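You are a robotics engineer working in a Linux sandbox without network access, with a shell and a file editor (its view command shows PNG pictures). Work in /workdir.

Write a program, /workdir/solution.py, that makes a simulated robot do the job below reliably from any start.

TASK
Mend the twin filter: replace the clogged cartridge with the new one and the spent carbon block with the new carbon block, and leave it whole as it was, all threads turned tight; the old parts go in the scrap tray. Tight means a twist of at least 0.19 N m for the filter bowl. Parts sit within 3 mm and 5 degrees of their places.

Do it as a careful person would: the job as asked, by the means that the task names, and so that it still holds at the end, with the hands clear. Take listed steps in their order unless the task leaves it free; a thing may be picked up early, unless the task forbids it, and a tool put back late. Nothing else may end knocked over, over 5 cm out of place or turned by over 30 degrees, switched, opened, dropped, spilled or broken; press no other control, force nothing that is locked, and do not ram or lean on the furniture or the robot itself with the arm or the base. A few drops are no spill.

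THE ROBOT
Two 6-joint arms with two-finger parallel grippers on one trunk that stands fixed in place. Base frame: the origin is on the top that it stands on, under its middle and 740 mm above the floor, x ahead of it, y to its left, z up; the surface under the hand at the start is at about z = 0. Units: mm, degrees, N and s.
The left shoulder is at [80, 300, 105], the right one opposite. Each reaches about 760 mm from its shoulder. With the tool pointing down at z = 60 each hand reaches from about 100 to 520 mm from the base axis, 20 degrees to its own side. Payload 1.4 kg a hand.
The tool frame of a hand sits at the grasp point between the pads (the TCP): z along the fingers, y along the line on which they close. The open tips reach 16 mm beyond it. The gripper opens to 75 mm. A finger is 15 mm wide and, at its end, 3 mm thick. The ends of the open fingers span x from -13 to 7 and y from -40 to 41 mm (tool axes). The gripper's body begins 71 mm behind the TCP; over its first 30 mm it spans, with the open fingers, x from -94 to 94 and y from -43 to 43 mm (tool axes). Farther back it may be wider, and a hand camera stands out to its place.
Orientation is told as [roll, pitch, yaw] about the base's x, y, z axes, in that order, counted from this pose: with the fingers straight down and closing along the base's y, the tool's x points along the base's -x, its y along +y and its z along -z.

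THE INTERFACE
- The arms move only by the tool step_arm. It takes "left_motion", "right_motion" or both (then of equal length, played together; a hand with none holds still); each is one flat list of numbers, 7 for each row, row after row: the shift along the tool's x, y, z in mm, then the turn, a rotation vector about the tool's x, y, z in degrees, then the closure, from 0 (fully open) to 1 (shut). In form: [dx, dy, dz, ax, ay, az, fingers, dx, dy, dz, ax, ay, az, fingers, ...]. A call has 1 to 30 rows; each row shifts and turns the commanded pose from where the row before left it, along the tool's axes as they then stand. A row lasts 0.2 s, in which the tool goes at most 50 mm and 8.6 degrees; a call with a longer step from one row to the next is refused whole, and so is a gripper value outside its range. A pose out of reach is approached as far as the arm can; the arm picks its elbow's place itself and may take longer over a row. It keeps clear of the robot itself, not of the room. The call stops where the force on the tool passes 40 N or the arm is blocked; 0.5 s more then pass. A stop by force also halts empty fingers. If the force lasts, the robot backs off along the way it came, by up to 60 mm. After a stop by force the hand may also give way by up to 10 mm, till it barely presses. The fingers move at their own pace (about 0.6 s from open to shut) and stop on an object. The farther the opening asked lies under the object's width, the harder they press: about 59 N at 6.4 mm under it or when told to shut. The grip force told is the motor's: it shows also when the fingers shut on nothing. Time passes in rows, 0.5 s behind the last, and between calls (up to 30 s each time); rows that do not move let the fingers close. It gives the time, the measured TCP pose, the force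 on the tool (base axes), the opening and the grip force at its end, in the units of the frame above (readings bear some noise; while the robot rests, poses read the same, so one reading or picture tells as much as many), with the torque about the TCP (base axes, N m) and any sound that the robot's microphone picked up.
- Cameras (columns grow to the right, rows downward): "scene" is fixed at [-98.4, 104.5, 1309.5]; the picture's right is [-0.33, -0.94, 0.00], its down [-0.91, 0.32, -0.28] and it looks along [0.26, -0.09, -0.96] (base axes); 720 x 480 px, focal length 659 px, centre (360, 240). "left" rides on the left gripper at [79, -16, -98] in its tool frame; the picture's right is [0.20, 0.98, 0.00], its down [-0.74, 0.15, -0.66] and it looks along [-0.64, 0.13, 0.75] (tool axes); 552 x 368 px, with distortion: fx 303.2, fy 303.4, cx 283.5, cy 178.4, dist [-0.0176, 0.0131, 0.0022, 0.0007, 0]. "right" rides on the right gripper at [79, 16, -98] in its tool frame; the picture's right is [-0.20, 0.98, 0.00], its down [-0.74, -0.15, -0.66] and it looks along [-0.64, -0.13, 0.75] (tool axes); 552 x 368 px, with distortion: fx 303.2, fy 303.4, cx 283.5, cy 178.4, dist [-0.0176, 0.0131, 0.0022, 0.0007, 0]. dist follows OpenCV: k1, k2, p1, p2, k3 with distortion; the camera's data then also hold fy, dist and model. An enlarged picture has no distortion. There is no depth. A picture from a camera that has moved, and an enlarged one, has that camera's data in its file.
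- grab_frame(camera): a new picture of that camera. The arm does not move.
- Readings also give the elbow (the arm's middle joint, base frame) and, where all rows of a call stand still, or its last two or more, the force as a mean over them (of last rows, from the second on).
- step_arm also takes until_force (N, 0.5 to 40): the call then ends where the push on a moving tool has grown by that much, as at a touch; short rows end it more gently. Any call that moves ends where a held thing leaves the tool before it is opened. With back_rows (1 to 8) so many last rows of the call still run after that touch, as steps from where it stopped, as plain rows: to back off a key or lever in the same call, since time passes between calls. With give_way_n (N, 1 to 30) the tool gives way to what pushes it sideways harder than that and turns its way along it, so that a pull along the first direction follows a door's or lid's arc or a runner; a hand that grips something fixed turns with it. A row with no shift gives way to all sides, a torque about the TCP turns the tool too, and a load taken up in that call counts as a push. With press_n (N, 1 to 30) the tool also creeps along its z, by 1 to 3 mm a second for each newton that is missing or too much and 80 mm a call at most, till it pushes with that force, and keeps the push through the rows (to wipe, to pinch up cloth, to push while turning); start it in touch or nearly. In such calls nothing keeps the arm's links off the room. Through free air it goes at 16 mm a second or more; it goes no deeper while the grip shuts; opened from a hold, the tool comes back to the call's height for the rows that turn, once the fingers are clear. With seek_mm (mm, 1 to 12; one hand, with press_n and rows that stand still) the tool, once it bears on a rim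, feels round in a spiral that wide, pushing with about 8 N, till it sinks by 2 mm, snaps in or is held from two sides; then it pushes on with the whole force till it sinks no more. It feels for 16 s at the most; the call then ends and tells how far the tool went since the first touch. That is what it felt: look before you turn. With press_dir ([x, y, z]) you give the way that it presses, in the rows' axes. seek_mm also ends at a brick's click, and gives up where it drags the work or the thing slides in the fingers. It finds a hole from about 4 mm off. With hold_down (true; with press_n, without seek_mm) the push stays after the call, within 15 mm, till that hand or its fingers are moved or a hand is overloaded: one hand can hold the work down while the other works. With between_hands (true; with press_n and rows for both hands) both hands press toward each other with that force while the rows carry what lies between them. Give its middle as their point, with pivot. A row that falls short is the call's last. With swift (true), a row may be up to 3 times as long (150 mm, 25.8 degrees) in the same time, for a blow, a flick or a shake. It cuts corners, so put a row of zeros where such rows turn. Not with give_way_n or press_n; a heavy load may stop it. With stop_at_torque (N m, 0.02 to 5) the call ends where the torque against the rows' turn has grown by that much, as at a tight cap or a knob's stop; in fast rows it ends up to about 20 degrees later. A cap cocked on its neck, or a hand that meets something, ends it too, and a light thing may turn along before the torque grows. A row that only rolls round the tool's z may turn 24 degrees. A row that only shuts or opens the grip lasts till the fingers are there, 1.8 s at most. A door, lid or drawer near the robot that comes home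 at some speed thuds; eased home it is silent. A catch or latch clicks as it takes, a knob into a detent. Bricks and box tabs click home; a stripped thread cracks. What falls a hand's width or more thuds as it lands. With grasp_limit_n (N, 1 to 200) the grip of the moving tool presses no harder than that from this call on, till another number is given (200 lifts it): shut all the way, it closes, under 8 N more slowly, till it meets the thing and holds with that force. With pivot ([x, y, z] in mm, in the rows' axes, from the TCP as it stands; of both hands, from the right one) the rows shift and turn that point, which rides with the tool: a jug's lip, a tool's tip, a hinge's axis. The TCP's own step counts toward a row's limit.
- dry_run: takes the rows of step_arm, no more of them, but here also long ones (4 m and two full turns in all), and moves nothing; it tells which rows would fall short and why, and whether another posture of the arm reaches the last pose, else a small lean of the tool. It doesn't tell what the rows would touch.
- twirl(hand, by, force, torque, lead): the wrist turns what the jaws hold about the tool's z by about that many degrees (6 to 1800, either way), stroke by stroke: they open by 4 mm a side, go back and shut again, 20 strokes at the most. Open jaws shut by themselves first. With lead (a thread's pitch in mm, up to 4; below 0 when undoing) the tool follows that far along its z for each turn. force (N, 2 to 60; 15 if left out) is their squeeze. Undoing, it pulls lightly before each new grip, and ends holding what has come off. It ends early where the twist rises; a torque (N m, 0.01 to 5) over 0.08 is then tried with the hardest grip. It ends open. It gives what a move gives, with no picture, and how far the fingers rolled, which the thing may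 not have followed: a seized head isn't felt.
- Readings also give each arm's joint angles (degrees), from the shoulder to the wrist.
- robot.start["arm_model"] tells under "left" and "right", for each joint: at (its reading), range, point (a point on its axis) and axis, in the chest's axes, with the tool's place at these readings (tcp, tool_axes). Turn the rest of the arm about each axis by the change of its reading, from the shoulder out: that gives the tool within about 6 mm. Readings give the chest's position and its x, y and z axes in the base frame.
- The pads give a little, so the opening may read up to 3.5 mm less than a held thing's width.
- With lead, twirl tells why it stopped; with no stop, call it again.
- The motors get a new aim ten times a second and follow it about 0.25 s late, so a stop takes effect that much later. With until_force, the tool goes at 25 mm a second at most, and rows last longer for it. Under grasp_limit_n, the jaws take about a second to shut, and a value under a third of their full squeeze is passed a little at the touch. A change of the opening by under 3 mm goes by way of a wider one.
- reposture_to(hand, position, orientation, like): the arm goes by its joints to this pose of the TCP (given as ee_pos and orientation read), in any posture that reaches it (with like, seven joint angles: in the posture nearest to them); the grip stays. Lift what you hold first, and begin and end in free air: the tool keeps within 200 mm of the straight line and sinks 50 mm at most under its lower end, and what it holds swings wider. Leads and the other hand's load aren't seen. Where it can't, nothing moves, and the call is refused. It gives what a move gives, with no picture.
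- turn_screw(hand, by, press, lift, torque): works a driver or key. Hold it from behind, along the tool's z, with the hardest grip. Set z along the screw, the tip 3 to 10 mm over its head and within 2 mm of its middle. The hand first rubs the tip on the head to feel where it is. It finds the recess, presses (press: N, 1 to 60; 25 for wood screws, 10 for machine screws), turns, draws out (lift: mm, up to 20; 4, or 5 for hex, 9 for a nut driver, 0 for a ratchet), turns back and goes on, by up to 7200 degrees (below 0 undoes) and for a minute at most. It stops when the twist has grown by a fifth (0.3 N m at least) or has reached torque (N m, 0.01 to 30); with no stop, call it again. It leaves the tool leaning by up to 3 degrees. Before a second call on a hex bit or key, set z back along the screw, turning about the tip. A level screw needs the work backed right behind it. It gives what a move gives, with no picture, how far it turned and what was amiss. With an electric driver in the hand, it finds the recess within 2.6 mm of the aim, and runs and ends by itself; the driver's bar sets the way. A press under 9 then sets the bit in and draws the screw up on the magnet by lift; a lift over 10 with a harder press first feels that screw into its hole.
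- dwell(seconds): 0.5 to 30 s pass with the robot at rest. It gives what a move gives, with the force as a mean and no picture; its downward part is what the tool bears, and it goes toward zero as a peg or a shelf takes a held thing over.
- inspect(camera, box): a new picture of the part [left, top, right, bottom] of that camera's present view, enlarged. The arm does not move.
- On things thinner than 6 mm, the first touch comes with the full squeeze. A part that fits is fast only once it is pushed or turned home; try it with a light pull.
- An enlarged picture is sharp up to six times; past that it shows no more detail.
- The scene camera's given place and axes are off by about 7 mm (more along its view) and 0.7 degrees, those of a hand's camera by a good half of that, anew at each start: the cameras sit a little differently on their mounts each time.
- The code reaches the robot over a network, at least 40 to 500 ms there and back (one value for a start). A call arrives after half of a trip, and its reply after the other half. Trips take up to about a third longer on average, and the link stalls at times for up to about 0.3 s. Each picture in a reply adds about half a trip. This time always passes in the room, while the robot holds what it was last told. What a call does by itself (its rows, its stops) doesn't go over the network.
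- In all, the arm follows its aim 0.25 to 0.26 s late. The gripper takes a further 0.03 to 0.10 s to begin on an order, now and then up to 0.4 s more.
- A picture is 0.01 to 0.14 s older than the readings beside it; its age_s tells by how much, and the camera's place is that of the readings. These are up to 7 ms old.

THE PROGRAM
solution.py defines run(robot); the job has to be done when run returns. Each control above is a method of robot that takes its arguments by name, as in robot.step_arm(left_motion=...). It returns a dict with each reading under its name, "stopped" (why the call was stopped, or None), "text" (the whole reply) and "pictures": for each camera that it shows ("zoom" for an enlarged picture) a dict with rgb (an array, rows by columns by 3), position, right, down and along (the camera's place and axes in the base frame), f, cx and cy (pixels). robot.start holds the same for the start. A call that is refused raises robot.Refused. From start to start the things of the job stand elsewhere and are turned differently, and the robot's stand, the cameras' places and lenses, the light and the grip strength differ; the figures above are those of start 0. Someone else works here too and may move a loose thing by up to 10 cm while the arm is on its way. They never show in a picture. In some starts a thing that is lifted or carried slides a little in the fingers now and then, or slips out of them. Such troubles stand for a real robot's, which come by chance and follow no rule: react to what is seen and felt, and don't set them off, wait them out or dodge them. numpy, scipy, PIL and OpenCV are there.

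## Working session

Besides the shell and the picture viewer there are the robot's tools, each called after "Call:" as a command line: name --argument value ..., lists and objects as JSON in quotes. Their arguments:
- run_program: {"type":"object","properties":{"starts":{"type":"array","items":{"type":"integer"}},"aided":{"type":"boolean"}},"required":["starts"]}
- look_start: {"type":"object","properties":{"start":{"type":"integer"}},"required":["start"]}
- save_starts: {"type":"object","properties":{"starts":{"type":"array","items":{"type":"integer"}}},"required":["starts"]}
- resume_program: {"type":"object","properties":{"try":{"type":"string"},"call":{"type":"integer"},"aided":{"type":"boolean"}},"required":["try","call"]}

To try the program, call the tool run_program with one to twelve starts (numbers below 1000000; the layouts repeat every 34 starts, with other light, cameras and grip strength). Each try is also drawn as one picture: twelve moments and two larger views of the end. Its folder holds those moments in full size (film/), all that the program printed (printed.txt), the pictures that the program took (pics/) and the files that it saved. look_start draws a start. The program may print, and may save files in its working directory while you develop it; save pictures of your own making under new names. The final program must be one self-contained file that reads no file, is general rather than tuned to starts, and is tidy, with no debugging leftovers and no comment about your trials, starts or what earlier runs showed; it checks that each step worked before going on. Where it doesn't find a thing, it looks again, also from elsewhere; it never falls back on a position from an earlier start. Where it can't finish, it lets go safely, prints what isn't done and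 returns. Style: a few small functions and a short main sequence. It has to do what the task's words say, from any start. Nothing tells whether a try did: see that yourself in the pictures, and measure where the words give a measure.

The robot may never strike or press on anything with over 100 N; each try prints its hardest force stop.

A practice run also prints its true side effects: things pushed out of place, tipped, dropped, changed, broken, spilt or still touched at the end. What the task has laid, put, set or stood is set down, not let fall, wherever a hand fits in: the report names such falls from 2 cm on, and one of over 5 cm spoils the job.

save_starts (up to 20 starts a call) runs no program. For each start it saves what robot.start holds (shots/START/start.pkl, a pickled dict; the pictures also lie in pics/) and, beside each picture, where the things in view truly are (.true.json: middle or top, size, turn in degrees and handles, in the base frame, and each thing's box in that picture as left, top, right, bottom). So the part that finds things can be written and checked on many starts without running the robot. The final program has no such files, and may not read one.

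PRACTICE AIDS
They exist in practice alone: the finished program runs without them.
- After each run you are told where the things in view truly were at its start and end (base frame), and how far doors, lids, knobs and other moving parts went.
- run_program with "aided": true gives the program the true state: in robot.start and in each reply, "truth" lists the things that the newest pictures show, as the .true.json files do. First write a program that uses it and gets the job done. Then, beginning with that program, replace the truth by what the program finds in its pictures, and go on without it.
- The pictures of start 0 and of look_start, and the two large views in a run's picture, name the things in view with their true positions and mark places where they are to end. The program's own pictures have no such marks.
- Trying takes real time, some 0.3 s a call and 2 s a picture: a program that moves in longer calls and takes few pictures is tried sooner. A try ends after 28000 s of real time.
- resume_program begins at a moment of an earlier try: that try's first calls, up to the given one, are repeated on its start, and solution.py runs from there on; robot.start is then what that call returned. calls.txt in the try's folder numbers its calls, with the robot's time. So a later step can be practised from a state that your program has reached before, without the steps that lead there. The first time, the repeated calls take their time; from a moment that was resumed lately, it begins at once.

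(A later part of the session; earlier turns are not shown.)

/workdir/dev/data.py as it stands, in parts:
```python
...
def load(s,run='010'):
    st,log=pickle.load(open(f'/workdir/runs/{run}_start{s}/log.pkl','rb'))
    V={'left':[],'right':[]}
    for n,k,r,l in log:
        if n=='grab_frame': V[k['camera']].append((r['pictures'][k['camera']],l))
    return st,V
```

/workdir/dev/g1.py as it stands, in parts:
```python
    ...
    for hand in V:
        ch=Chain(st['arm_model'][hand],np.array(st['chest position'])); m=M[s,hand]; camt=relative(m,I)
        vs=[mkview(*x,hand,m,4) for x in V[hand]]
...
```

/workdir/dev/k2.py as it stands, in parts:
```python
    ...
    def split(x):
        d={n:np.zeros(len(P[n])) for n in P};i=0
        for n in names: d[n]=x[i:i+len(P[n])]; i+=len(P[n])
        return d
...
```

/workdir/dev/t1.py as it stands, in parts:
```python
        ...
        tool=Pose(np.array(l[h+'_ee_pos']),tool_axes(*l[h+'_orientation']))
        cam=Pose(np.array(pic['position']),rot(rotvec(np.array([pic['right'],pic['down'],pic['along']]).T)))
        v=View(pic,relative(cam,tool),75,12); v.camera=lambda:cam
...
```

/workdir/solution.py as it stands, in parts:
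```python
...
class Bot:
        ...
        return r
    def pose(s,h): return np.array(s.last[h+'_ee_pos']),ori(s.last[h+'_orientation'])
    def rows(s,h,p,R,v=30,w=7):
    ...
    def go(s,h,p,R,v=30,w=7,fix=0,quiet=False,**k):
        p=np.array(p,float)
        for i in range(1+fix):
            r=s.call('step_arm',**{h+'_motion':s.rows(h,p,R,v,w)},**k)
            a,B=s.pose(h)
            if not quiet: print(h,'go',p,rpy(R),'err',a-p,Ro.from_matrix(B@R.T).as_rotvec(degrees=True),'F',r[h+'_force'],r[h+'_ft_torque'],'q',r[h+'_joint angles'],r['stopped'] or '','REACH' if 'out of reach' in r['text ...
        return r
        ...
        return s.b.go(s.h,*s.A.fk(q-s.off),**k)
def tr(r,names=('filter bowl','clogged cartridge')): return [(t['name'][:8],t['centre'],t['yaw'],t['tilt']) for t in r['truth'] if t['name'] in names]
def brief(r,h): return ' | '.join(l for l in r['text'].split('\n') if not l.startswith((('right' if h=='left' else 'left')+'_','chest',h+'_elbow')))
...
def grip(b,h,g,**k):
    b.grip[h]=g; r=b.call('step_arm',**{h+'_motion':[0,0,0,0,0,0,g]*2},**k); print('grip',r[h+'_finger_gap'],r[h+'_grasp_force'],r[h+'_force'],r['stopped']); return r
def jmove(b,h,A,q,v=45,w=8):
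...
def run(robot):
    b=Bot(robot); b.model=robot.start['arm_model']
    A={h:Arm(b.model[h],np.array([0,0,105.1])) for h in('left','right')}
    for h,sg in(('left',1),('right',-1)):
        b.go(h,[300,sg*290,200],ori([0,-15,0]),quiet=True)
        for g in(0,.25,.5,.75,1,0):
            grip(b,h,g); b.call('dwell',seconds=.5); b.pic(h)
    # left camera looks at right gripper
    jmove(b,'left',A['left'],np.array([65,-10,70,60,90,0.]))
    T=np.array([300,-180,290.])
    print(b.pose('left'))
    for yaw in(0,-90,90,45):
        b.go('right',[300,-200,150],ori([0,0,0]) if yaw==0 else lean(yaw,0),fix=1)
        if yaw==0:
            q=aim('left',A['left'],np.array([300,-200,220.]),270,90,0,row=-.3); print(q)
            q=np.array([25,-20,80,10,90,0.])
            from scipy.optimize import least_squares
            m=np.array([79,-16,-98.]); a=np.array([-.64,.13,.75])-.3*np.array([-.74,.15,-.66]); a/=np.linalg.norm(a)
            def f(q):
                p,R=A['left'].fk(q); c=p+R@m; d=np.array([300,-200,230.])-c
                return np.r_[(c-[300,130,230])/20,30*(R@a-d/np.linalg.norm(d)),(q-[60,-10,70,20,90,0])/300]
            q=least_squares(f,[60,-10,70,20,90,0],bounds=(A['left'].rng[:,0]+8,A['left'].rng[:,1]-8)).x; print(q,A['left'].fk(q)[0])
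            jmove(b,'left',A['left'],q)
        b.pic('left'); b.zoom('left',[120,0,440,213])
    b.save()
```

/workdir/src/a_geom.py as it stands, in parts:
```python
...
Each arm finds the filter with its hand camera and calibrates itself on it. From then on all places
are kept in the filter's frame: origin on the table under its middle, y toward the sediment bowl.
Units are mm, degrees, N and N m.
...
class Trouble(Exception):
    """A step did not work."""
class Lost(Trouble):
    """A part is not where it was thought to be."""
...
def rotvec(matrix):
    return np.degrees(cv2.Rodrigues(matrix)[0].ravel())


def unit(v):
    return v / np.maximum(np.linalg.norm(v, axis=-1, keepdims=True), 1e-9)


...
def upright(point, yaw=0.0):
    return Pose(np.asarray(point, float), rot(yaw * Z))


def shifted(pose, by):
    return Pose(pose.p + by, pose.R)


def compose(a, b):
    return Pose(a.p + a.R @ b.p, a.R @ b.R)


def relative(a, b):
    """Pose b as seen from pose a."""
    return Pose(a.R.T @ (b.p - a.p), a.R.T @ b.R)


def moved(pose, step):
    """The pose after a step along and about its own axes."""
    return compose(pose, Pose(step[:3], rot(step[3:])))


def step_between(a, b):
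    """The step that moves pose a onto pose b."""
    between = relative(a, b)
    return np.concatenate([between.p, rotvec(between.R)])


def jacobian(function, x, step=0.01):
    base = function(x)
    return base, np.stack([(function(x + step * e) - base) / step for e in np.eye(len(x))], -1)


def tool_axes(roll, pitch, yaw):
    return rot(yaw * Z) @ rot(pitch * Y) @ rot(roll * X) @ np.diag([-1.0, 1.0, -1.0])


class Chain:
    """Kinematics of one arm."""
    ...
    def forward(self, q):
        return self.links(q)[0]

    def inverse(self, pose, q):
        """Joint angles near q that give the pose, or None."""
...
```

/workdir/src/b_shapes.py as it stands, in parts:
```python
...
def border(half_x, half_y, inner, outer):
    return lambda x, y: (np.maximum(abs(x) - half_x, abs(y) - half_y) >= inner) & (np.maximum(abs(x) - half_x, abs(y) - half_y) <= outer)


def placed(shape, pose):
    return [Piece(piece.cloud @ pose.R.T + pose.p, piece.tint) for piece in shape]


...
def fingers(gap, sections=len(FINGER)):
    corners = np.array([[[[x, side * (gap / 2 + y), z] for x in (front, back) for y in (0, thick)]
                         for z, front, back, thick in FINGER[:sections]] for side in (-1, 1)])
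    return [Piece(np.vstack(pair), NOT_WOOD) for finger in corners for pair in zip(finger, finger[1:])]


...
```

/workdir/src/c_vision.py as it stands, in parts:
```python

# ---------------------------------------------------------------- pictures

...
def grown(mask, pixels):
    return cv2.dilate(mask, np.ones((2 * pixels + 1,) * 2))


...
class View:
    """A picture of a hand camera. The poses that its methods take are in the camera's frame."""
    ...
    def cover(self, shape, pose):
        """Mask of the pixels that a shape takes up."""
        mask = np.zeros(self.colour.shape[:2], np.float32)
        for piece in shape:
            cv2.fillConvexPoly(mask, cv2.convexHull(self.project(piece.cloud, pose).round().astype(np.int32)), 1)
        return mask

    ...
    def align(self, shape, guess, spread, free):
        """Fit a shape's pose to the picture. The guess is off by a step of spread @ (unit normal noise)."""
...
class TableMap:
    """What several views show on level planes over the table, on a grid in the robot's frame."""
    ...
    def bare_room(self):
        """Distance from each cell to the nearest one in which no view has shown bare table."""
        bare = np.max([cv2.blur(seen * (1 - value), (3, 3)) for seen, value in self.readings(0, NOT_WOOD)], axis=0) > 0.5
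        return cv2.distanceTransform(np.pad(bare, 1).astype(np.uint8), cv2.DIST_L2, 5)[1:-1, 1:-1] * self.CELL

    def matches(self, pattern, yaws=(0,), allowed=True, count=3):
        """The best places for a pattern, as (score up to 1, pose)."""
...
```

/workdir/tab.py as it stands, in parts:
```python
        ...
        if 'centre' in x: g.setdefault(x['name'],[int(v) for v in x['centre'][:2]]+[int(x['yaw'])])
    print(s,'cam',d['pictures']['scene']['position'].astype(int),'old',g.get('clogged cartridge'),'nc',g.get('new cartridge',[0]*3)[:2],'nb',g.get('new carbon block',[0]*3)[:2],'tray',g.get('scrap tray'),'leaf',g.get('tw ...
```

```bash
cd /workdir; cat > src/d_arm.py <<'E'


# ---------------------------------------------------------------- one arm

OPEN = 75.0
CRUISE = 238.0
REST = np.array([-20, -8, 85, 72, 90, 0.0])


def linearised(sight, state):
    """The pose that sight(state) gives, and how it steps as the state changes."""
    pose = sight(state)
    return pose, jacobian(lambda x: step_between(pose, sight(x)), state)[1]


class Arm:
    """Moves one arm by true poses in the filter's frame, and learns from pictures how its readings err."""

    # Errors of the joint zeros (6), the shoulder's sag (1), the arm's stand (6) and the camera's mount (6).
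    USUAL = np.concatenate([np.zeros(6), [0.008], np.zeros(12)])
    SIGMA = np.array([1, 1, 1, 2.5, 2.5, 2.5, 0.005, 25, 25, 7, 0.7, 0.7, 4, 2.5, 2.5, 5, 0.3, 0.3, 0.4])
    LOOSENESS = np.diag([0.5, 0.5, 0.5, 0.15, 0.15, 0.15]) ** 2

    def __init__(self, robot, name):
        self.robot, self.name, self.reply = robot, name, robot.start
        self.chain = Chain(robot.start["arm_model"][name], np.array(robot.start["chest position"]))
        picture = robot.start["pictures"][name]
        axes = rot(rotvec(np.array([picture["right"], picture["down"], picture["along"]]).T))
        self.given_mount = relative(self.read_pose(), Pose(np.array(picture["position"]), axes))
        self.given_stand = ORIGIN
        self.state, self.doubt, self.sightings = np.zeros(len(self.SIGMA)), np.eye(len(self.SIGMA)), []
        self.opening, self.load, self.grip = OPEN, None, None

    # -- readings and the model of their errors

    def read(self, key):
        return self.reply[f"{self.name}_{key}"]

    def read_pose(self):
        return Pose(np.array(self.read("ee_pos")), tool_axes(*self.read("orientation")))

    def joints(self):
        return np.array(self.read("joint angles"))[Chain.JOINTS]

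    def errors(self, state):
        return self.USUAL + self.SIGMA * (self.state if state is None else state)

    def stand(self, state=None):
        return moved(self.given_stand, self.errors(state)[7:13])

    def mount(self, state=None):
        return moved(self.given_mount, self.errors(state)[13:])

    def bend(self, q, state=None):
        errors = self.errors(state)
        return errors[:6] + errors[6] * q * [0, 1, 0, 0, 0, 0]

    def tool(self, q=None, state=None):
        q = self.joints() if q is None else q
        return compose(self.stand(state), self.chain.forward(q + self.bend(q, state)))

    def camera(self, q, state=None):
        return compose(self.tool(q, state), self.mount(state))

    def heading(self, point):
        """Direction from the arm's foot to a point."""
        x, y, _ = point - compose(self.stand(), upright(self.chain.points[0])).p
        return np.degrees(np.arctan2(y, x))

    def reach(self, point):
        return np.linalg.norm((point - compose(self.stand(), upright(self.chain.points[0])).p)[:2])

    def solve(self, pose, margin=3):
        """Joint readings that bring the tool to a true pose, or None."""
        heading = self.heading(pose.p)
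        roll = (np.degrees(np.arctan2(-pose.R[0, 1], pose.R[1, 1])) - heading + 180) % 360 - 180
        sense = np.sign(self.chain.axes[[0, 5], 2])
        seed = np.array([sense[0] * (heading - rotvec(self.stand().R)[2]), 15, 90, 65, 90, sense[1] * roll])
        q = self.chain.inverse(relative(self.stand(), pose), seed)
        if q is not None:
            q = q - self.bend(q - self.bend(q))
            if (q > self.chain.low + margin).all() and (q < self.chain.high - margin).all():
                return q
        return None

    # -- looking

    def look(self):
        self.hold_still()
        picture = self.robot.grab_frame(camera=self.name)["pictures"][self.name]
        view = View(picture, relative(self.mount(), ORIGIN), self.read("finger_gap"), 4 if self.sightings else 12)
        view.q = self.joints()
        view.camera = lambda state=None: self.camera(view.q, state)
        view.rgb = picture["rgb"]  # DEV
        return view

    def learn(self, view, shape, sight, free, share):
        """Fit a shape whose place in the camera's frame is sight(state), and refine the calibration by it."""
        guess, rates = linearised(sight, self.state)
        fit = view.align(shape, guess, np.linalg.cholesky(rates @ self.doubt @ rates.T + 4 * self.LOOSENESS), free)
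        note(self.name, "learn", len(shape), fit.share, fit.count, step_between(guess, fit.pose), view=view)  # DEV
        if fit.share < share or fit.count < 50:
            return False
        trust = np.linalg.inv(np.linalg.cholesky(np.eye(6) + fit.root @ self.LOOSENESS @ fit.root.T))
        self.sightings.append(lambda state: trust @ (fit.root @ step_between(fit.pose, sight(state)) - fit.rest))
        for spare in (30, 6):
            misfit, rates = jacobian(lambda state: np.concatenate([s(state) for s in self.sightings]), self.state)
            weight = np.repeat(1 / (1 + (misfit.reshape(-1, 6) ** 2).sum(1) / spare ** 2), 6) if len(self.sightings) > 4 else 1
            self.doubt = np.linalg.inv((rates.T * weight) @ rates + np.eye(len(self.state)))
            self.state = self.state - self.doubt @ ((rates.T * weight) @ misfit + self.state)
        return True

    def learn_mount(self, view):
        return self.learn(view, fingers(self.read("finger_gap"), 3), lambda state: relative(self.mount(state), ORIGIN), view.inside, 0.2)

    def aim(self, target, height, wrist):
        """Joint angles with the given wrist at which the target shows just above the finger tips."""
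        def miss(q):
            tool = self.tool(np.append(q, wrist))
            seen = relative(compose(tool, self.mount()), upright(target)).p
            return np.array([(tool.p[2] - height) / 100, seen[0] / seen[2], seen[1] / seen[2] + 0.25])
        q = np.array([np.sign(self.chain.axes[0, 2]) * (self.heading(target) - rotvec(self.stand().R)[2]), 0, 90.0])
        for _ in range(15):
            value, rates = jacobian(miss, q)
            q = np.clip(q - np.clip(np.linalg.lstsq(rates, value, rcond=1e-3)[0], -15, 15), [-90, -45, 40], [110, 70, 145])
        return np.append(q, wrist)

    # -- moving

    def send(self, rows, **options):
        """Play rows; returns why they were stopped, or None."""
        for first in range(0, len(rows), 30):
            motion = [float(x) for row in rows[first:first + 30] for x in (*row, 1 - self.opening / OPEN)]
            self.reply = self.robot.step_arm(**{self.name + "_motion": motion}, **options)
            if self.load and self.read("finger_gap") < self.load.kind.radius:
                raise Lost(f"the {self.load.name} slipped out of the fingers")
            if self.reply["stopped"]:
                note(self.name, "stopped", self.reply["stopped"], self.read("force"), self.read("ft_torque"))  # DEV
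                return self.reply["stopped"]
        return None

    def hold_still(self, rows=1):
        self.send([np.zeros(6)] * rows)

    def set_fingers(self, opening, force=200):
        self.opening = opening
        self.send([np.zeros(6)], grasp_limit_n=force)

    def trace(self, joints_at, speed=40, **options):
        """Go along joints_at(0..1), in steps of at most speed mm a row."""
        count = 1
        while True:
            path = [joints_at((i + 1) / count) for i in range(count)]
            if any(q is None for q in path):
                raise Trouble(f"the {self.name} arm can't reach")
            poses = [self.read_pose()] + [self.chain.forward(q) for q in path]
            rows = np.array([step_between(a, b) for a, b in zip(poses, poses[1:])])
            excess = max(np.linalg.norm(rows[:, :3], axis=1).max() / speed, np.linalg.norm(rows[:, 3:], axis=1).max() / 8.4)
            if excess <= 1 or count > 90:
                return self.send(rows, **options)
            count = max(count + 1, int(count * excess))

    def swing(self, q, speed=40):
        """A free move in joint space."""
        if q is None:
            raise Trouble(f"the {self.name} arm can't reach")
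        start = self.joints()
        if self.trace(lambda t: start + t * (q - start), speed):
            raise Trouble(f"the {self.name} arm was stopped: {self.reply['stopped']}")

    def slide(self, pose, speed=15, **options):
        """A straight move of the tool; returns why it was stopped, or None."""
        start = self.tool()
        step = step_between(start, pose)
        return self.trace(lambda t: self.solve(moved(start, t * step), margin=-2), speed, **options)

    def settle(self, pose, speed=15):
        """A straight move, repeated until the soft joints have really got there."""
        for _ in range(4):
            if self.slide(pose, speed):
                raise Trouble(f"the {self.name} arm was stopped: {self.reply['stopped']}")
            miss = step_between(self.tool(), pose)
            if np.linalg.norm(miss[:3]) < 1 and np.linalg.norm(miss[3:]) < 0.6:
                break

    def above(self, pose):
        """Joint angles at cruising height over a pose, leaning outward as far as the wrist needs."""
        point = np.append(pose.p[:2], max(pose.p[2], CRUISE))
        outward = rot(self.heading(point) * Z) @ -Y
        solutions = (self.solve(Pose(point, rot(lean * outward) @ pose.R), margin=5) for lean in range(0, 60, 3))
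        return next((q for q in solutions if q is not None), None)

    def rise(self):
        if self.tool().p[2] < CRUISE - 15:
            self.swing(self.above(self.tool()), 30)

    def travel(self, pose):
        """Up, across and down to a pose."""
        self.rise()
        self.swing(self.above(pose))
        self.swing(self.solve(pose), 30)

    def retire(self):
        self.rise()
        self.swing(REST)
E
cat > src/e_task.py <<'E'


# ---------------------------------------------------------------- the bench and what is on it

SWEEP_POSTURE = np.array([0, -23, 99, 82, 59, 105.0])
SWEEPS = {"left": (35, 10, -20), "right": (-55, -22, 11, 44)}
CLOSE_LOOKS = [(235, (82, 72, 70)), (205, (82, 90, 45)), (195, (70, 90, 0)), (205, (82, 90, -50)), (230, (82, 108, -70))]


class Thing:
    def __init__(self, name, kind, pose=None):
        self.name, self.kind, self.pose = name, kind, pose

    def on_filter(self):
        return self.pose is not None and self.pose.p[2] > 20 and min(np.linalg.norm(self.pose.p - s) for s in (SEDIMENT, CARBON)) < 15


class Bench:
    """The two arms and what they know of the things on the table."""

    def __init__(self, robot):
        self.left, self.right = self.arms = Arm(robot, "left"), Arm(robot, "right")
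        self.bowls = [Thing("sediment bowl", BOWL, upright(SEDIMENT)), Thing("carbon bowl", BOWL, upright(CARBON))]
        self.old = [Thing("clogged cartridge", OLD_CARTRIDGE, upright(SEDIMENT)), Thing("spent carbon block", BLOCK, upright(CARBON))]
        self.new = [Thing("new cartridge", NEW_CARTRIDGE), Thing("new carbon block", BLOCK)]
        self.tray = Thing("scrap tray", TRAY)
        self.parts = self.bowls + self.old + self.new
        self.views = []

    def sweep(self, arm, turn=0):
        """Pictures straight down from a row of places."""
        arm.rise()
        views = []
        for angle in sorted(SWEEPS[arm.name], key=lambda a: a * np.sign(arm.joints()[0] - 5), reverse=True):
            arm.swing(SWEEP_POSTURE + [angle + turn, abs(turn), -abs(turn), 0, 0, 0], 48)
            views.append(arm.look())
            if arm.load:
                views[-1].free *= 1 - grown(views[-1].cover(arm.load.kind.shape, relative(compose(arm.grip, arm.mount()), ORIGIN)), 8)
        return views

    def calibrate(self, arm):
        """Find the filter, then look at it from several sides."""
        shape = BASE_SHAPE + [piece for socket in (CARBON, SEDIMENT) for piece in placed(BOWL.shape, upright(socket))]
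        shape += placed([TOP_CAP], upright(SEDIMENT))

        def learn_filter(view):
            return arm.learn(view, shape, lambda state: relative(view.camera(state), ORIGIN), view.free, 0.4)

        for turn in (0, 12, -12):
            views = self.sweep(arm, turn)
            for view in views:
                arm.learn_mount(view)
            found = [(*TableMap([view], ORIGIN).matches(FILTER_PATTERN, range(0, 360, 6), count=1)[0], view) for view in views]
            note("filter", [(round(s, 2), p.p[:2]) for s, p, v in found])  # DEV
            for _, pose, view in sorted(found, key=lambda item: -item[0])[:2]:
                arm.given_stand = relative(pose, ORIGIN)
                if learn_filter(view):
                    break
                arm.given_stand = ORIGIN
            else:
                continue
            good = 0
            for height, wrist in CLOSE_LOOKS:
                arm.swing(arm.aim(40 * Z, height, wrist), 48)
                views.append(arm.look())
                good += learn_filter(views[-1])
                arm.learn_mount(views[-1])
            good += sum(learn_filter(other) for other in views[:-len(CLOSE_LOOKS)] if other is not view)
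            if good < 3:
                break
            note(arm.name, "errors", arm.errors(None))  # DEV
            self.views += views
            return
        raise Trouble(f"the {arm.name} camera did not make out the filter")

    def in_sight(self, view, thing, pose):
        """The part of a view in which no other known part hides the thing."""
        eye, free = view.camera(), view.free
        for other in self.parts:
            if other is not thing and other.pose is not None:
                if thing is self.tray or np.linalg.norm((other.pose.p - eye.p)[:2]) < np.linalg.norm((pose.p - eye.p)[:2]):
                    free = free * (1 - grown(view.cover(other.kind.shape, relative(eye, other.pose)), 3))
        return free

    def fit(self, view, thing, pose, slack):
        """Fit a standing thing that is within about slack mm of a pose."""
        eye = view.camera()
        spread = np.diag([slack, slack, 1.5, 0.3, 0.3, slack / 2 if thing is self.tray else 0.01])
        fit = view.align(thing.kind.shape, relative(eye, pose), spread, self.in_sight(view, thing, pose))
        note("fit", thing.name, fit.share, fit.count, compose(eye, fit.pose).p - pose.p, view=view)  # DEV
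        return fit._replace(pose=compose(eye, fit.pose))

    def spot(self, thing):
        """Look for a thing in the present views."""
        table = TableMap(self.views, self.right.stand())
        x, y = table.points[..., 0], table.points[..., 1]
        allowed = border(50, 100, 10, 9999)(x, y) & np.all([np.hypot(*(table.GRID[..., :2] - post[:2]).T).T > post[2] + 10 for post in ROBOT_FEET], axis=0)
        if thing is not self.tray and self.tray.pose is not None:
            local = (table.points - self.tray.pose.p) @ self.tray.pose.R
            allowed &= border(85, 65, 5, 9999)(local[..., 0], local[..., 1])
        for score, pose in table.matches(thing.kind.pattern, range(0, 180, 5) if thing is self.tray else (0,), allowed):
            note("spot", thing.name, score, pose.p)  # DEV
            if score < 0.35:
                break
            shown = [(view.free * view.cover(thing.kind.shape, relative(view.camera(), pose))).sum() for view in self.views]
            fits = [self.fit(self.views[i], thing, pose, 5) for i in np.argsort(shown)[-3:] if shown[i] > 400]
            fits = [fit for fit in fits if fit.share > 0.5 and fit.count > 18]
            if fits:
                thing.pose = max(fits, key=lambda fit: fit.share ** 2 * fit.count).pose
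                return True
        return False

    def find(self, things, fresh=False):
        """Find things on the table, looking again and from elsewhere as long as one is missing."""
        for thing in things:
            thing.pose = None
        for turn in ([] if fresh else [None]) + [0, 14, -14]:
            if turn is not None:
                self.views = []
                for arm in self.arms if turn else [self.right]:
                    self.views += self.sweep(arm, turn)
                    arm.retire()
            things = [thing for thing in things if not self.spot(thing)]
            if not things:
                return
        raise Trouble("not found: " + ", ".join(thing.name for thing in things))

    def clearance(self, arm, pose, opening, *ignored):
        """How near the hand comes to what stands about."""
        posts = [(*part.pose.p[:2], part.kind.radius, part.pose.p[2] + part.kind.height) for part in self.parts
                 if part.pose is not None and part not in ignored and part is not arm.load]
        posts += SPOUT + [(*compose(arm.stand(), upright([x, y, 0])).p[:2], r + 8, top) for x, y, r, top in ROBOT_FEET]
        posts = np.array(posts)
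        skin = [[x, side * (opening / 2 + thick), z, 0] for side in (-1, 1) for z, front, back, thick in FINGER + [[2, 6, -18, 4.5], [-28, 7, -38, 12]]
                for x in np.linspace(back, front, 4)]
        balls = np.array(skin + [[*(arm.mount().p + [6, 0, -7]), 20], [30, 0, -110, 15], [-44, 0, -115, 45], [-44, 0, -170, 45]])
        points = balls[:, :3] @ pose.R.T + pose.p
        aside = np.linalg.norm(points[:, None, :2] - posts[:, :2], axis=2) - posts[:, 2]
        return (np.maximum(aside, points[:, 2:] - posts[:, 3]) - balls[:, 3:]).min()

    def parking_place(self, arm, socket):
        """Bare table near a socket, well clear of the loose parts."""
        table = TableMap(self.views, arm.stand())
        room = np.minimum(table.bare_room(), 75)
        for part in self.parts:
            room = np.minimum(room, np.linalg.norm((table.points - part.pose.p)[..., :2], axis=2) - 45)
        reach = np.linalg.norm(table.GRID[..., :2] - arm.chain.points[0, :2], axis=2)
        merit = room - 0.05 * np.linalg.norm(table.points - socket, axis=2) - 0.5 * np.maximum(abs(reach - 300) - 70, 0)
        best = np.unravel_index(merit.argmax(), merit.shape)
        note("parking", table.points[best], room[best], reach[best])  # DEV
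        if room[best] < 40:
            raise Trouble("no room to set a bowl down")
        return table.points[best] * [1, 1, 0]


# ---------------------------------------------------------------- picking and placing

GRIP_DEPTH = 27


def grip_on(thing, lean):
    """The tool's pose in the frame of an upright thing."""
    axes = tool_axes(0, -lean, 0)
    return Pose((thing.kind.height - GRIP_DEPTH) * Z + 3 * axes[:, 0], axes)


def opening_for(thing):
    return 68 if thing.kind is BOWL else 62


def lift_for(thing, point):
    """How far a thing at this point goes straight up to come clear."""
    return 25 if point[2] < 20 else 104 if thing.kind is BOWL else 32


def stand_off(pose):
    """Where the hand looks from before it closes in."""
    return shifted(pose, 55 * Z - 25 * unit(pose.R[:, 2] * [1, 1, 0]))


def best_yaw(bench, arm, thing, grip, point):
    """The merit and yaw of the best way to hold a thing at a point; merit is -inf where there is none."""
    best = (-np.inf, 0)
    inside = [part for part in bench.parts if part.pose is not None and np.linalg.norm((part.pose.p - point)[:2]) < 15]
    for turn in (0, 15, -15, 30, -30, 50, -50, 70, -70, 90, -90):
        yaw = arm.heading(point) + turn
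        pose = compose(upright(point, yaw), grip)
        poses = [pose, stand_off(pose), shifted(pose, lift_for(thing, point) * Z)]
        merit = min([18] + [bench.clearance(arm, p, opening_for(thing), thing, *inside) for p in poses]) - abs(turn) / 15
        if merit > best[0] and all(arm.solve(p) is not None for p in poses) and arm.above(pose) is not None:
            best = (merit, yaw)
    return best


def plan_grip(bench, arms, thing, target):
    """The arm, grip and yaw with which a thing can be taken up and brought to the target."""
    plans = []
    for arm in arms:
        for lean in (14, 18, 22, 26, 30, 35):
            grip = grip_on(thing, lean)
            (here, yaw), (there, _) = (best_yaw(bench, arm, thing, grip, point) for point in (thing.pose.p, target))
            plans.append((min(here, there) - lean / 4, arm, grip, yaw, lean))
    merit, arm, grip, yaw, lean = max(plans, key=lambda plan: plan[0])
    note("plan", thing.name, arm.name, merit, lean, yaw - arm.heading(thing.pose.p))  # DEV
    if merit < -15:
        raise Trouble(f"no clear way to move the {thing.name}")
    return arm, grip, yaw


def close_in(bench, arm, thing, grip, yaw):
    """Bring the open fingers round a thing, after a last look at it."""
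    arm.opening = opening_for(thing)
    arm.travel(stand_off(compose(upright(thing.pose.p, yaw), grip)))
    fit = bench.fit(arm.look(), thing, thing.pose, 1.5 if thing.on_filter() else 5)
    if fit.share > 0.4 and fit.count > 30:
        thing.pose = upright(fit.pose.p)
    elif not thing.on_filter():
        raise Lost(f"the {thing.name} has gone from its place")
    pose = compose(upright(thing.pose.p, yaw), grip)
    if arm.slide(pose, until_force=15):
        arm.slide(stand_off(pose))
        raise Lost(f"the fingers met something on their way to the {thing.name}")
    arm.settle(pose)


def squeeze(arm, thing, force=200):
    arm.set_fingers(0, force)
    note("squeeze", arm.read("finger_gap"), arm.read("grasp_force"), arm.read("force"))  # DEV
    if abs(arm.read("finger_gap") - 2 * thing.kind.radius + 3) > 7:
        arm.set_fingers(opening_for(thing))
        raise Lost(f"the fingers missed the {thing.name}")


def take_up(arm, thing):
    """Lift what the fingers have shut on."""
    arm.load, arm.grip = thing, relative(thing.pose, arm.tool())
    point, thing.pose = thing.pose.p, None
    if arm.slide(shifted(arm.tool(), lift_for(thing, point) * Z)):
        raise Trouble(f"the {thing.name} does not come up")


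def measure_grip(arm, view):
    """See how the held thing really sits in the fingers."""
    held, mount = relative(arm.grip, ORIGIN), arm.mount()
    guess, spread = linearised(lambda x: relative(mount, compose(moved(ORIGIN, x * [3, 0.6, 4, 0.6, 4, 0.01]), held)), np.zeros(6))
    fit = view.align(arm.load.kind.shape, guess, spread, view.free)
    note("held", arm.load.name, fit.share, fit.count, step_between(guess, fit.pose), view=view)  # DEV
    if fit.share > 0.3 and fit.count > 30:
        arm.grip = relative(compose(mount, fit.pose), ORIGIN)


def held_pose(arm):
    return compose(arm.tool(), relative(arm.grip, ORIGIN))


def hover(bench, arm, point):
    """Hold the load just over a point; returns its yaw there and the view."""
    merit, yaw = best_yaw(bench, arm, arm.load, arm.grip, point)
    if merit == -np.inf:
        raise Trouble(f"the {arm.load.name} can't be brought to its place")
    arm.travel(compose(upright(point + lift_for(arm.load, point) * Z + (12 * Z if point[2] < 20 else 0), yaw), arm.grip))
    view = arm.look()
    measure_grip(arm, view)
    return yaw, view


def lower(arm, point, yaw, stages=()):
    """Let the load down until it bears; returns how far over the point it has come to rest."""
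    for height in stages:
        if held_pose(arm).p[2] > point[2] + height + 8 and arm.slide(compose(upright(point + height * Z, yaw), arm.grip), until_force=10):
            break
        arm.settle(compose(upright(point + height * Z, yaw), arm.grip))
        note("stage", height, held_pose(arm).p - point, arm=arm)  # DEV
    for force in (8, 14):
        arm.slide(compose(upright(point - 4 * Z, yaw), arm.grip), 5, until_force=force)
        note("lowered", held_pose(arm).p - point, arm.read("force"), arm=arm)  # DEV
        if held_pose(arm).p[2] < point[2] + 2.5:
            break
    return held_pose(arm).p[2] - point[2]


def let_go(arm):
    thing, arm.load = arm.load, None
    thing.pose = upright(held_pose(arm).p)
    arm.set_fingers(opening_for(thing))
    arm.slide(stand_off(arm.tool()))


def set_down(bench, arm, where):
    """Stand the load on the table or in the tray; where() tells the place."""
    for _ in range(3):
        point = where()
        yaw, view = hover(bench, arm, point)
        if point[2] > 0:
            view.free *= 1 - grown(view.cover(arm.load.kind.shape, relative(view.camera(), held_pose(arm))), 5)
            fit = bench.fit(view, bench.tray, bench.tray.pose, 5)
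            if fit.share < 0.45 or fit.count < 30:
                bench.find([bench.tray], fresh=True)
                continue
            bench.tray.pose = fit.pose
            point = where()
        if lower(arm, point, yaw, [20]) < 8:
            return let_go(arm)
        arm.slide(shifted(arm.tool(), 25 * Z))
        bench.find([bench.tray] + [part for part in bench.new if part.pose and not part.on_filter()], fresh=True)
    raise Trouble(f"the {arm.load.name} could not be set down")


def seat(bench, arm, point, stages):
    """Put the load onto its socket, and keep hold of it; returns its yaw."""
    for _ in range(4):
        yaw, _ = hover(bench, arm, point)
        if lower(arm, point, yaw, stages) < 5:
            return yaw
        arm.slide(shifted(arm.tool(), (point[2] + lift_for(arm.load, point) - held_pose(arm).p[2]) * Z))
    raise Trouble(f"the {arm.load.name} does not go onto its socket")


def carry(bench, arms, thing, target, deliver):
    """Take a thing up unless it is in hand, and deliver it; if it gets lost, find it and begin again."""
    for _ in range(5):
        arm = next((arm for arm in bench.arms if arm.load is thing), None)
        try:
            if arm is None:
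                arm, grip, yaw = plan_grip(bench, arms, thing, target)
                make_way(bench, arm)
                close_in(bench, arm, thing, grip, yaw)
                squeeze(arm, thing)
                take_up(arm, thing)
            return deliver(arm)
        except Lost as lost:
            note("LOST", lost)  # DEV
            arm.load, arm.opening = None, OPEN
            arm.retire()
            if not thing.on_filter():
                bench.find([thing], fresh=True)
    raise Trouble(f"the {thing.name} could not be carried")


def make_way(bench, arm):
    for other in bench.arms:
        if other is not arm and np.abs(other.joints() - REST).max() > 5:
            other.retire()


# ---------------------------------------------------------------- the threads

def stroke_range(bench, arm, bowl, grip):
    """The yaws between which the hand can turn round a bowl."""
    point, ends = bowl.pose.p, []
    inside = [part for part in bench.parts if part.pose is not None and np.linalg.norm((part.pose.p - point)[:2]) < 15]
    for sense in (-1, 1):
        end = arm.heading(point)
        for yaw in arm.heading(point) + sense * np.arange(5, 101, 5):
            pose = compose(upright(point, yaw), grip)
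            if arm.solve(pose) is None or bench.clearance(arm, pose, opening_for(bowl), *inside) < 2:
                break
            end = yaw
        ends.append(end)
    note("strokes", np.array(ends) - arm.heading(point))  # DEV
    return ends


def yaw_of(arm, grip, near):
    axes = arm.tool().R @ grip.R.T
    return near + (np.degrees(np.arctan2(axes[1, 0], axes[0, 0])) - near + 180) % 360 - 180


def revolve(arm, point, grip, yaw, rise=0.0, **options):
    """Turn the hand round the upright axis through a point, to a yaw; returns how far it turned and any stop."""
    start = yaw_of(arm, grip, arm.heading(point))
    stop = arm.trace(lambda t: arm.solve(compose(upright(point + t * rise * Z, start + t * (yaw - start)), grip), margin=-2), **options)
    turned = yaw_of(arm, grip, arm.heading(point)) - start
    note("revolved", turned, arm.read("force"), arm.read("ft_torque"), arm=arm)  # DEV
    return turned, stop


def unscrew(bench, arm, bowl, grip, lift_yaw):
    """Undo a bowl stroke by stroke until a light pull brings it up."""
    low, high = stroke_range(bench, arm, bowl, grip)
    close_in(bench, arm, bowl, grip, lift_yaw)
    point, total = bowl.pose.p, 0
    for _ in range(20):
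        revolve(arm, point, grip, low)
        squeeze(arm, bowl)
        last = total + lift_yaw - low > 360 * THREAD_DEPTH / THREAD_PITCH + 60
        end = lift_yaw if last else high
        turned, _ = revolve(arm, point, grip, end, (end - low) / 360 * THREAD_PITCH)
        total += turned
        point = bowl.pose.p + min(total / 360 * THREAD_PITCH, THREAD_DEPTH) * Z
        if last:
            before = arm.tool().p[2]
            arm.slide(shifted(arm.tool(), 14 * Z), 4, until_force=10)
            note("pull", arm.tool().p[2] - before, arm.read("force"), arm=arm)  # DEV
            if arm.tool().p[2] > before + 10:
                bowl.pose = upright(point + (arm.tool().p[2] - before) * Z)
                arm.load, arm.grip, bowl.pose = bowl, relative(bowl.pose, arm.tool()), None
                arm.slide(compose(upright(point + (lift_for(bowl, point) - THREAD_DEPTH) * Z, lift_yaw), arm.grip))
                return
        arm.set_fingers(opening_for(bowl))
    raise Trouble(f"the {bowl.name} does not come off")


def screw_on(bench, arm, socket):
    """Put the held bowl over its socket and turn it until the thread is tight."""
    bowl = arm.load
    yaw = seat(bench, arm, socket + THREAD_DEPTH * Z, [92, 72])
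    point, grip, arm.load = socket + THREAD_DEPTH * Z, arm.grip, None
    bowl.pose = upright(socket)
    low, high = stroke_range(bench, arm, bowl, grip)
    total = 0
    for _ in range(12):
        turned, stop = revolve(arm, point, grip, low, (low - yaw) / 360 * THREAD_PITCH - 1, stop_at_torque=0.5)
        total -= turned
        point = socket + max(THREAD_DEPTH - total / 360 * THREAD_PITCH, 0) * Z
        arm.set_fingers(opening_for(bowl))
        if stop and total > 600:
            arm.slide(stand_off(arm.tool()))
            return
        yaw = high
        revolve(arm, point, grip, yaw)
        squeeze(arm, bowl)
    raise Trouble(f"the {bowl.name} does not get tight")


# ---------------------------------------------------------------- the job

def tray_place(bench):
    """The end of the tray that is free, the far one first."""
    ends = [compose(bench.tray.pose, upright([side * 42, 0, 0])).p * [1, 1, 0] + 4 * Z for side in (-1, 1)]
    taken = [part.pose.p for part in bench.old if part.pose is not None]
    return max(ends, key=lambda end: bench.right.reach(end) / 100 + min([80] + [np.linalg.norm(end - p) for p in taken]))


def renew(bench, socket, bowl, old, new):
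    arm = min(bench.arms, key=lambda arm: arm.reach(socket))
    park = bench.parking_place(arm, socket)
    arm, grip, yaw = plan_grip(bench, [arm], bowl, park)
    make_way(bench, arm)
    unscrew(bench, arm, bowl, grip, yaw)
    carry(bench, [arm], bowl, park, lambda arm: set_down(bench, arm, lambda: bench.parking_place(arm, socket)))
    carry(bench, [bench.right], old, tray_place(bench), lambda arm: set_down(bench, arm, lambda: tray_place(bench)))
    carry(bench, [bench.right], new, socket, lambda arm: (seat(bench, arm, socket, [26]), let_go(arm)))
    carry(bench, [arm], bowl, socket, lambda arm: screw_on(bench, arm, socket))


def run(robot):
    bench = Bench(robot)
    try:
        for arm in bench.arms:
            arm.slide(Pose(arm.tool().p + [-70, 0, 90], tool_axes(0, -22, 0)), 40)
        for arm in bench.arms:
            bench.calibrate(arm)
            arm.retire()
        bench.find([bench.tray] + bench.new)
        for job in zip((SEDIMENT, CARBON), bench.bowls, bench.old, bench.new):
            renew(bench, *job)
    except Trouble as trouble:
        print("Not done:", trouble)
    for arm in bench.arms:
        arm.retire()
E
cat > dev/hook.py <<'E'


import pickle, time, traceback
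np.set_printoptions(precision=1, suppress=True, linewidth=220)
_S = dict(n=0, robot=None, O=None, truth={})
def _draw(v):
    uv, n, sh, merit, miss = v.debug[:5]
    im = v.rgb.copy(); im[v.free < .5] //= 2
    for q, m, e in zip(uv + n * (sh - miss)[:, None], merit, miss):
        cv2.circle(im, tuple((np.clip(q, -999, 999) * 16).astype(int)), 14, (0, 255, 0) if m > .3 and abs(e) < 1.2 else (255, 0, 0) if m > .3 else (255, 255, 0), -1, cv2.LINE_AA, 4)
    return im
def _fmt(a):
    if isinstance(a, (float, np.floating)): return '%.2f' % a
    return str(a).replace('array', '').replace('np.float64', '')
def note(*a, view=None, arm=None):
    r = _S['robot']; s = '%4d %5.0f ' % (len(r.log), r.t) + ' '.join(_fmt(x) for x in a)
    if view is not None:
        _S['n'] += 1; s += ' #%d' % _S['n']; cv2.imwrite('v%03d.jpg' % _S['n'], _draw(view)[..., ::-1])
    if arm is not None and r.truth and _S['O'] is not None:
        t = arm.tool().p
        for x in r.truth:
            if 'centre' in x and x['name'].split()[-1] in ('bowl', 'cartridge', 'block'):
                c = np.array(x['centre']) - _S['O']
                if np.linalg.norm((c - t)[:2]) < 25: s += ' | T %s %s yaw %s tilt %s' % (x['name'][:7], c - [0, 0, x['size'][2] / 2], x['yaw'], x['tilt'])
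    print(s, flush=True)
class Rec:
    def __init__(s, robot): s.r = robot; s.start = robot.start; s.log = []; s.t = 0; s.truth = None; s.Refused = robot.Refused
    def __getattr__(s, name):
        def f(**k):
            r = getattr(s.r, name)(**k); s.log.append((name, k, r)); s.t = r.get('time_s', s.t); s.truth = r.get('truth')
            if 'out of reach' in r['text']: note('REACH')
            if r.get('sound') or 'sound' in r['text']: note('SOUND', [l for l in r['text'].split('\n') if 'sound' in l])
            return r
        return f
_run = run
def run(robot):
    r = _S['robot'] = Rec(robot)
    b = [t['centre'] for t in robot.start.get('truth', []) if t['name'] == 'filter bowl']
    if len(b) == 2: _S['O'] = np.mean(b, 0) * [1, 1, 0]
    for t in robot.start.get('truth', []):
        if 'centre' in t and _S['O'] is not None and t['name'][:3] in ('new', 'scr'): print('TRUE', t['name'], np.array(t['centre']) - _S['O'], t['yaw'])
    t0 = time.process_time()
    try: _run(r)
    except Exception: traceback.print_exc(file=__import__('sys').stdout)
    print('END cpu %.0f' % (time.process_time() - t0))
    if not getattr(robot, 'replay', False): pickle.dump((robot.start, r.log), open('log.pkl', 'wb'))
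E
cat > build.sh <<'E'
#!/bin/bash
cd /workdir
if [ "$1" = final ]; then cat src/[a-z]_*.py | grep -v '# DEV$' > solution.py; else cat src/[a-z]_*.py dev/hook.py > solution.py; fi
python -m py_compile solution.py
E
chmod +x build.sh; sed -i 's/for part in self.parts:\n            room/XX/' src/e_task.py; python - <<'E'
s=open('/workdir/src/e_task.py').read()
s=s.replace("""        for part in self.parts:
            room = np.minimum(room, np.linalg.norm((table.points - part.pose.p)[..., :2], axis=2) - 45)""","""        for part in self.parts:
            if part.pose is not None:
                room = np.minimum(room, np.linalg.norm((table.points - part.pose.p)[..., :2], axis=2) - 45)""")
open('/workdir/src/e_task.py','w').write(s)
E
./build.sh; python - <<'E'
import pickle
d=pickle.load(open('/workdir/shots/0/start.pkl','rb'))
print(d['arm_model']['right']['axis'],d['arm_model']['right']['range'])
E
```

```text
[[0.0, 0.0, 1.0], [-0.0055, 1.0, 0.0], [0.0, 0.0, 0.0], [-0.0055, 1.0, 0.0], [-0.0055, 1.0, 0.0], [-0.9995, -0.0055, 0.0307], [-0.0307, 0.0041, -0.9995]] [[-148.0, 173.0], [-88.0, 118.0], [0.0, 0.0], [2.0, 175.0], [-88.0, 88.0], [2.0, 178.0], [-118.0, 118.0]]
```

```bash
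cd /workdir && ls . src dev runs && cat build.sh && wc -l src/*.py dev/hook.py
```

```text
.:
__pycache__
build.sh
dev
m0.png
m1.png
m2.png
m3.png
m4.png
m5.png
pics
runs
shots
solution.py
src
start0
t.png
tab.py

dev:
cal0.py
cal1.py
cls.py
data.py
e1.py
e2.py
e3.py
e4.py
e5.py
e6.py
e7.py
e8.py
f0.py
f1.py
fits.pkl
g1.py
g2.py
geo.py
hook.py
k1.py
k2.py
k3.py
kin.py
lib0.py
mnt.py
mont.py
mounts.pkl
ov.py
sift0.py
t1.py
v1.py
v2.py
vis0.py

runs:
003_start0
004_start0
005_start0
006_start0
007_start0
008_start0
009_start0
010_start1
010_start10
010_start13
010_start18
010_start2
010_start20
010_start4
010_start7
011_start0

src:
a_geom.py
b_shapes.py
b_vision.py
c_vision.py
d_arm.py
e_task.py
#!/bin/bash
cd /workdir
if [ "$1" = final ]; then cat src/[a-z]_*.py | grep -v '# DEV$' > solution.py; else cat src/[a-z]_*.py dev/hook.py > solution.py; fi
python -m py_compile solution.py
  116 src/a_geom.py
   78 src/b_shapes.py
  181 src/b_vision.py
  184 src/c_vision.py
  205 src/d_arm.py
  462 src/e_task.py
   46 dev/hook.py
 1272 total
```

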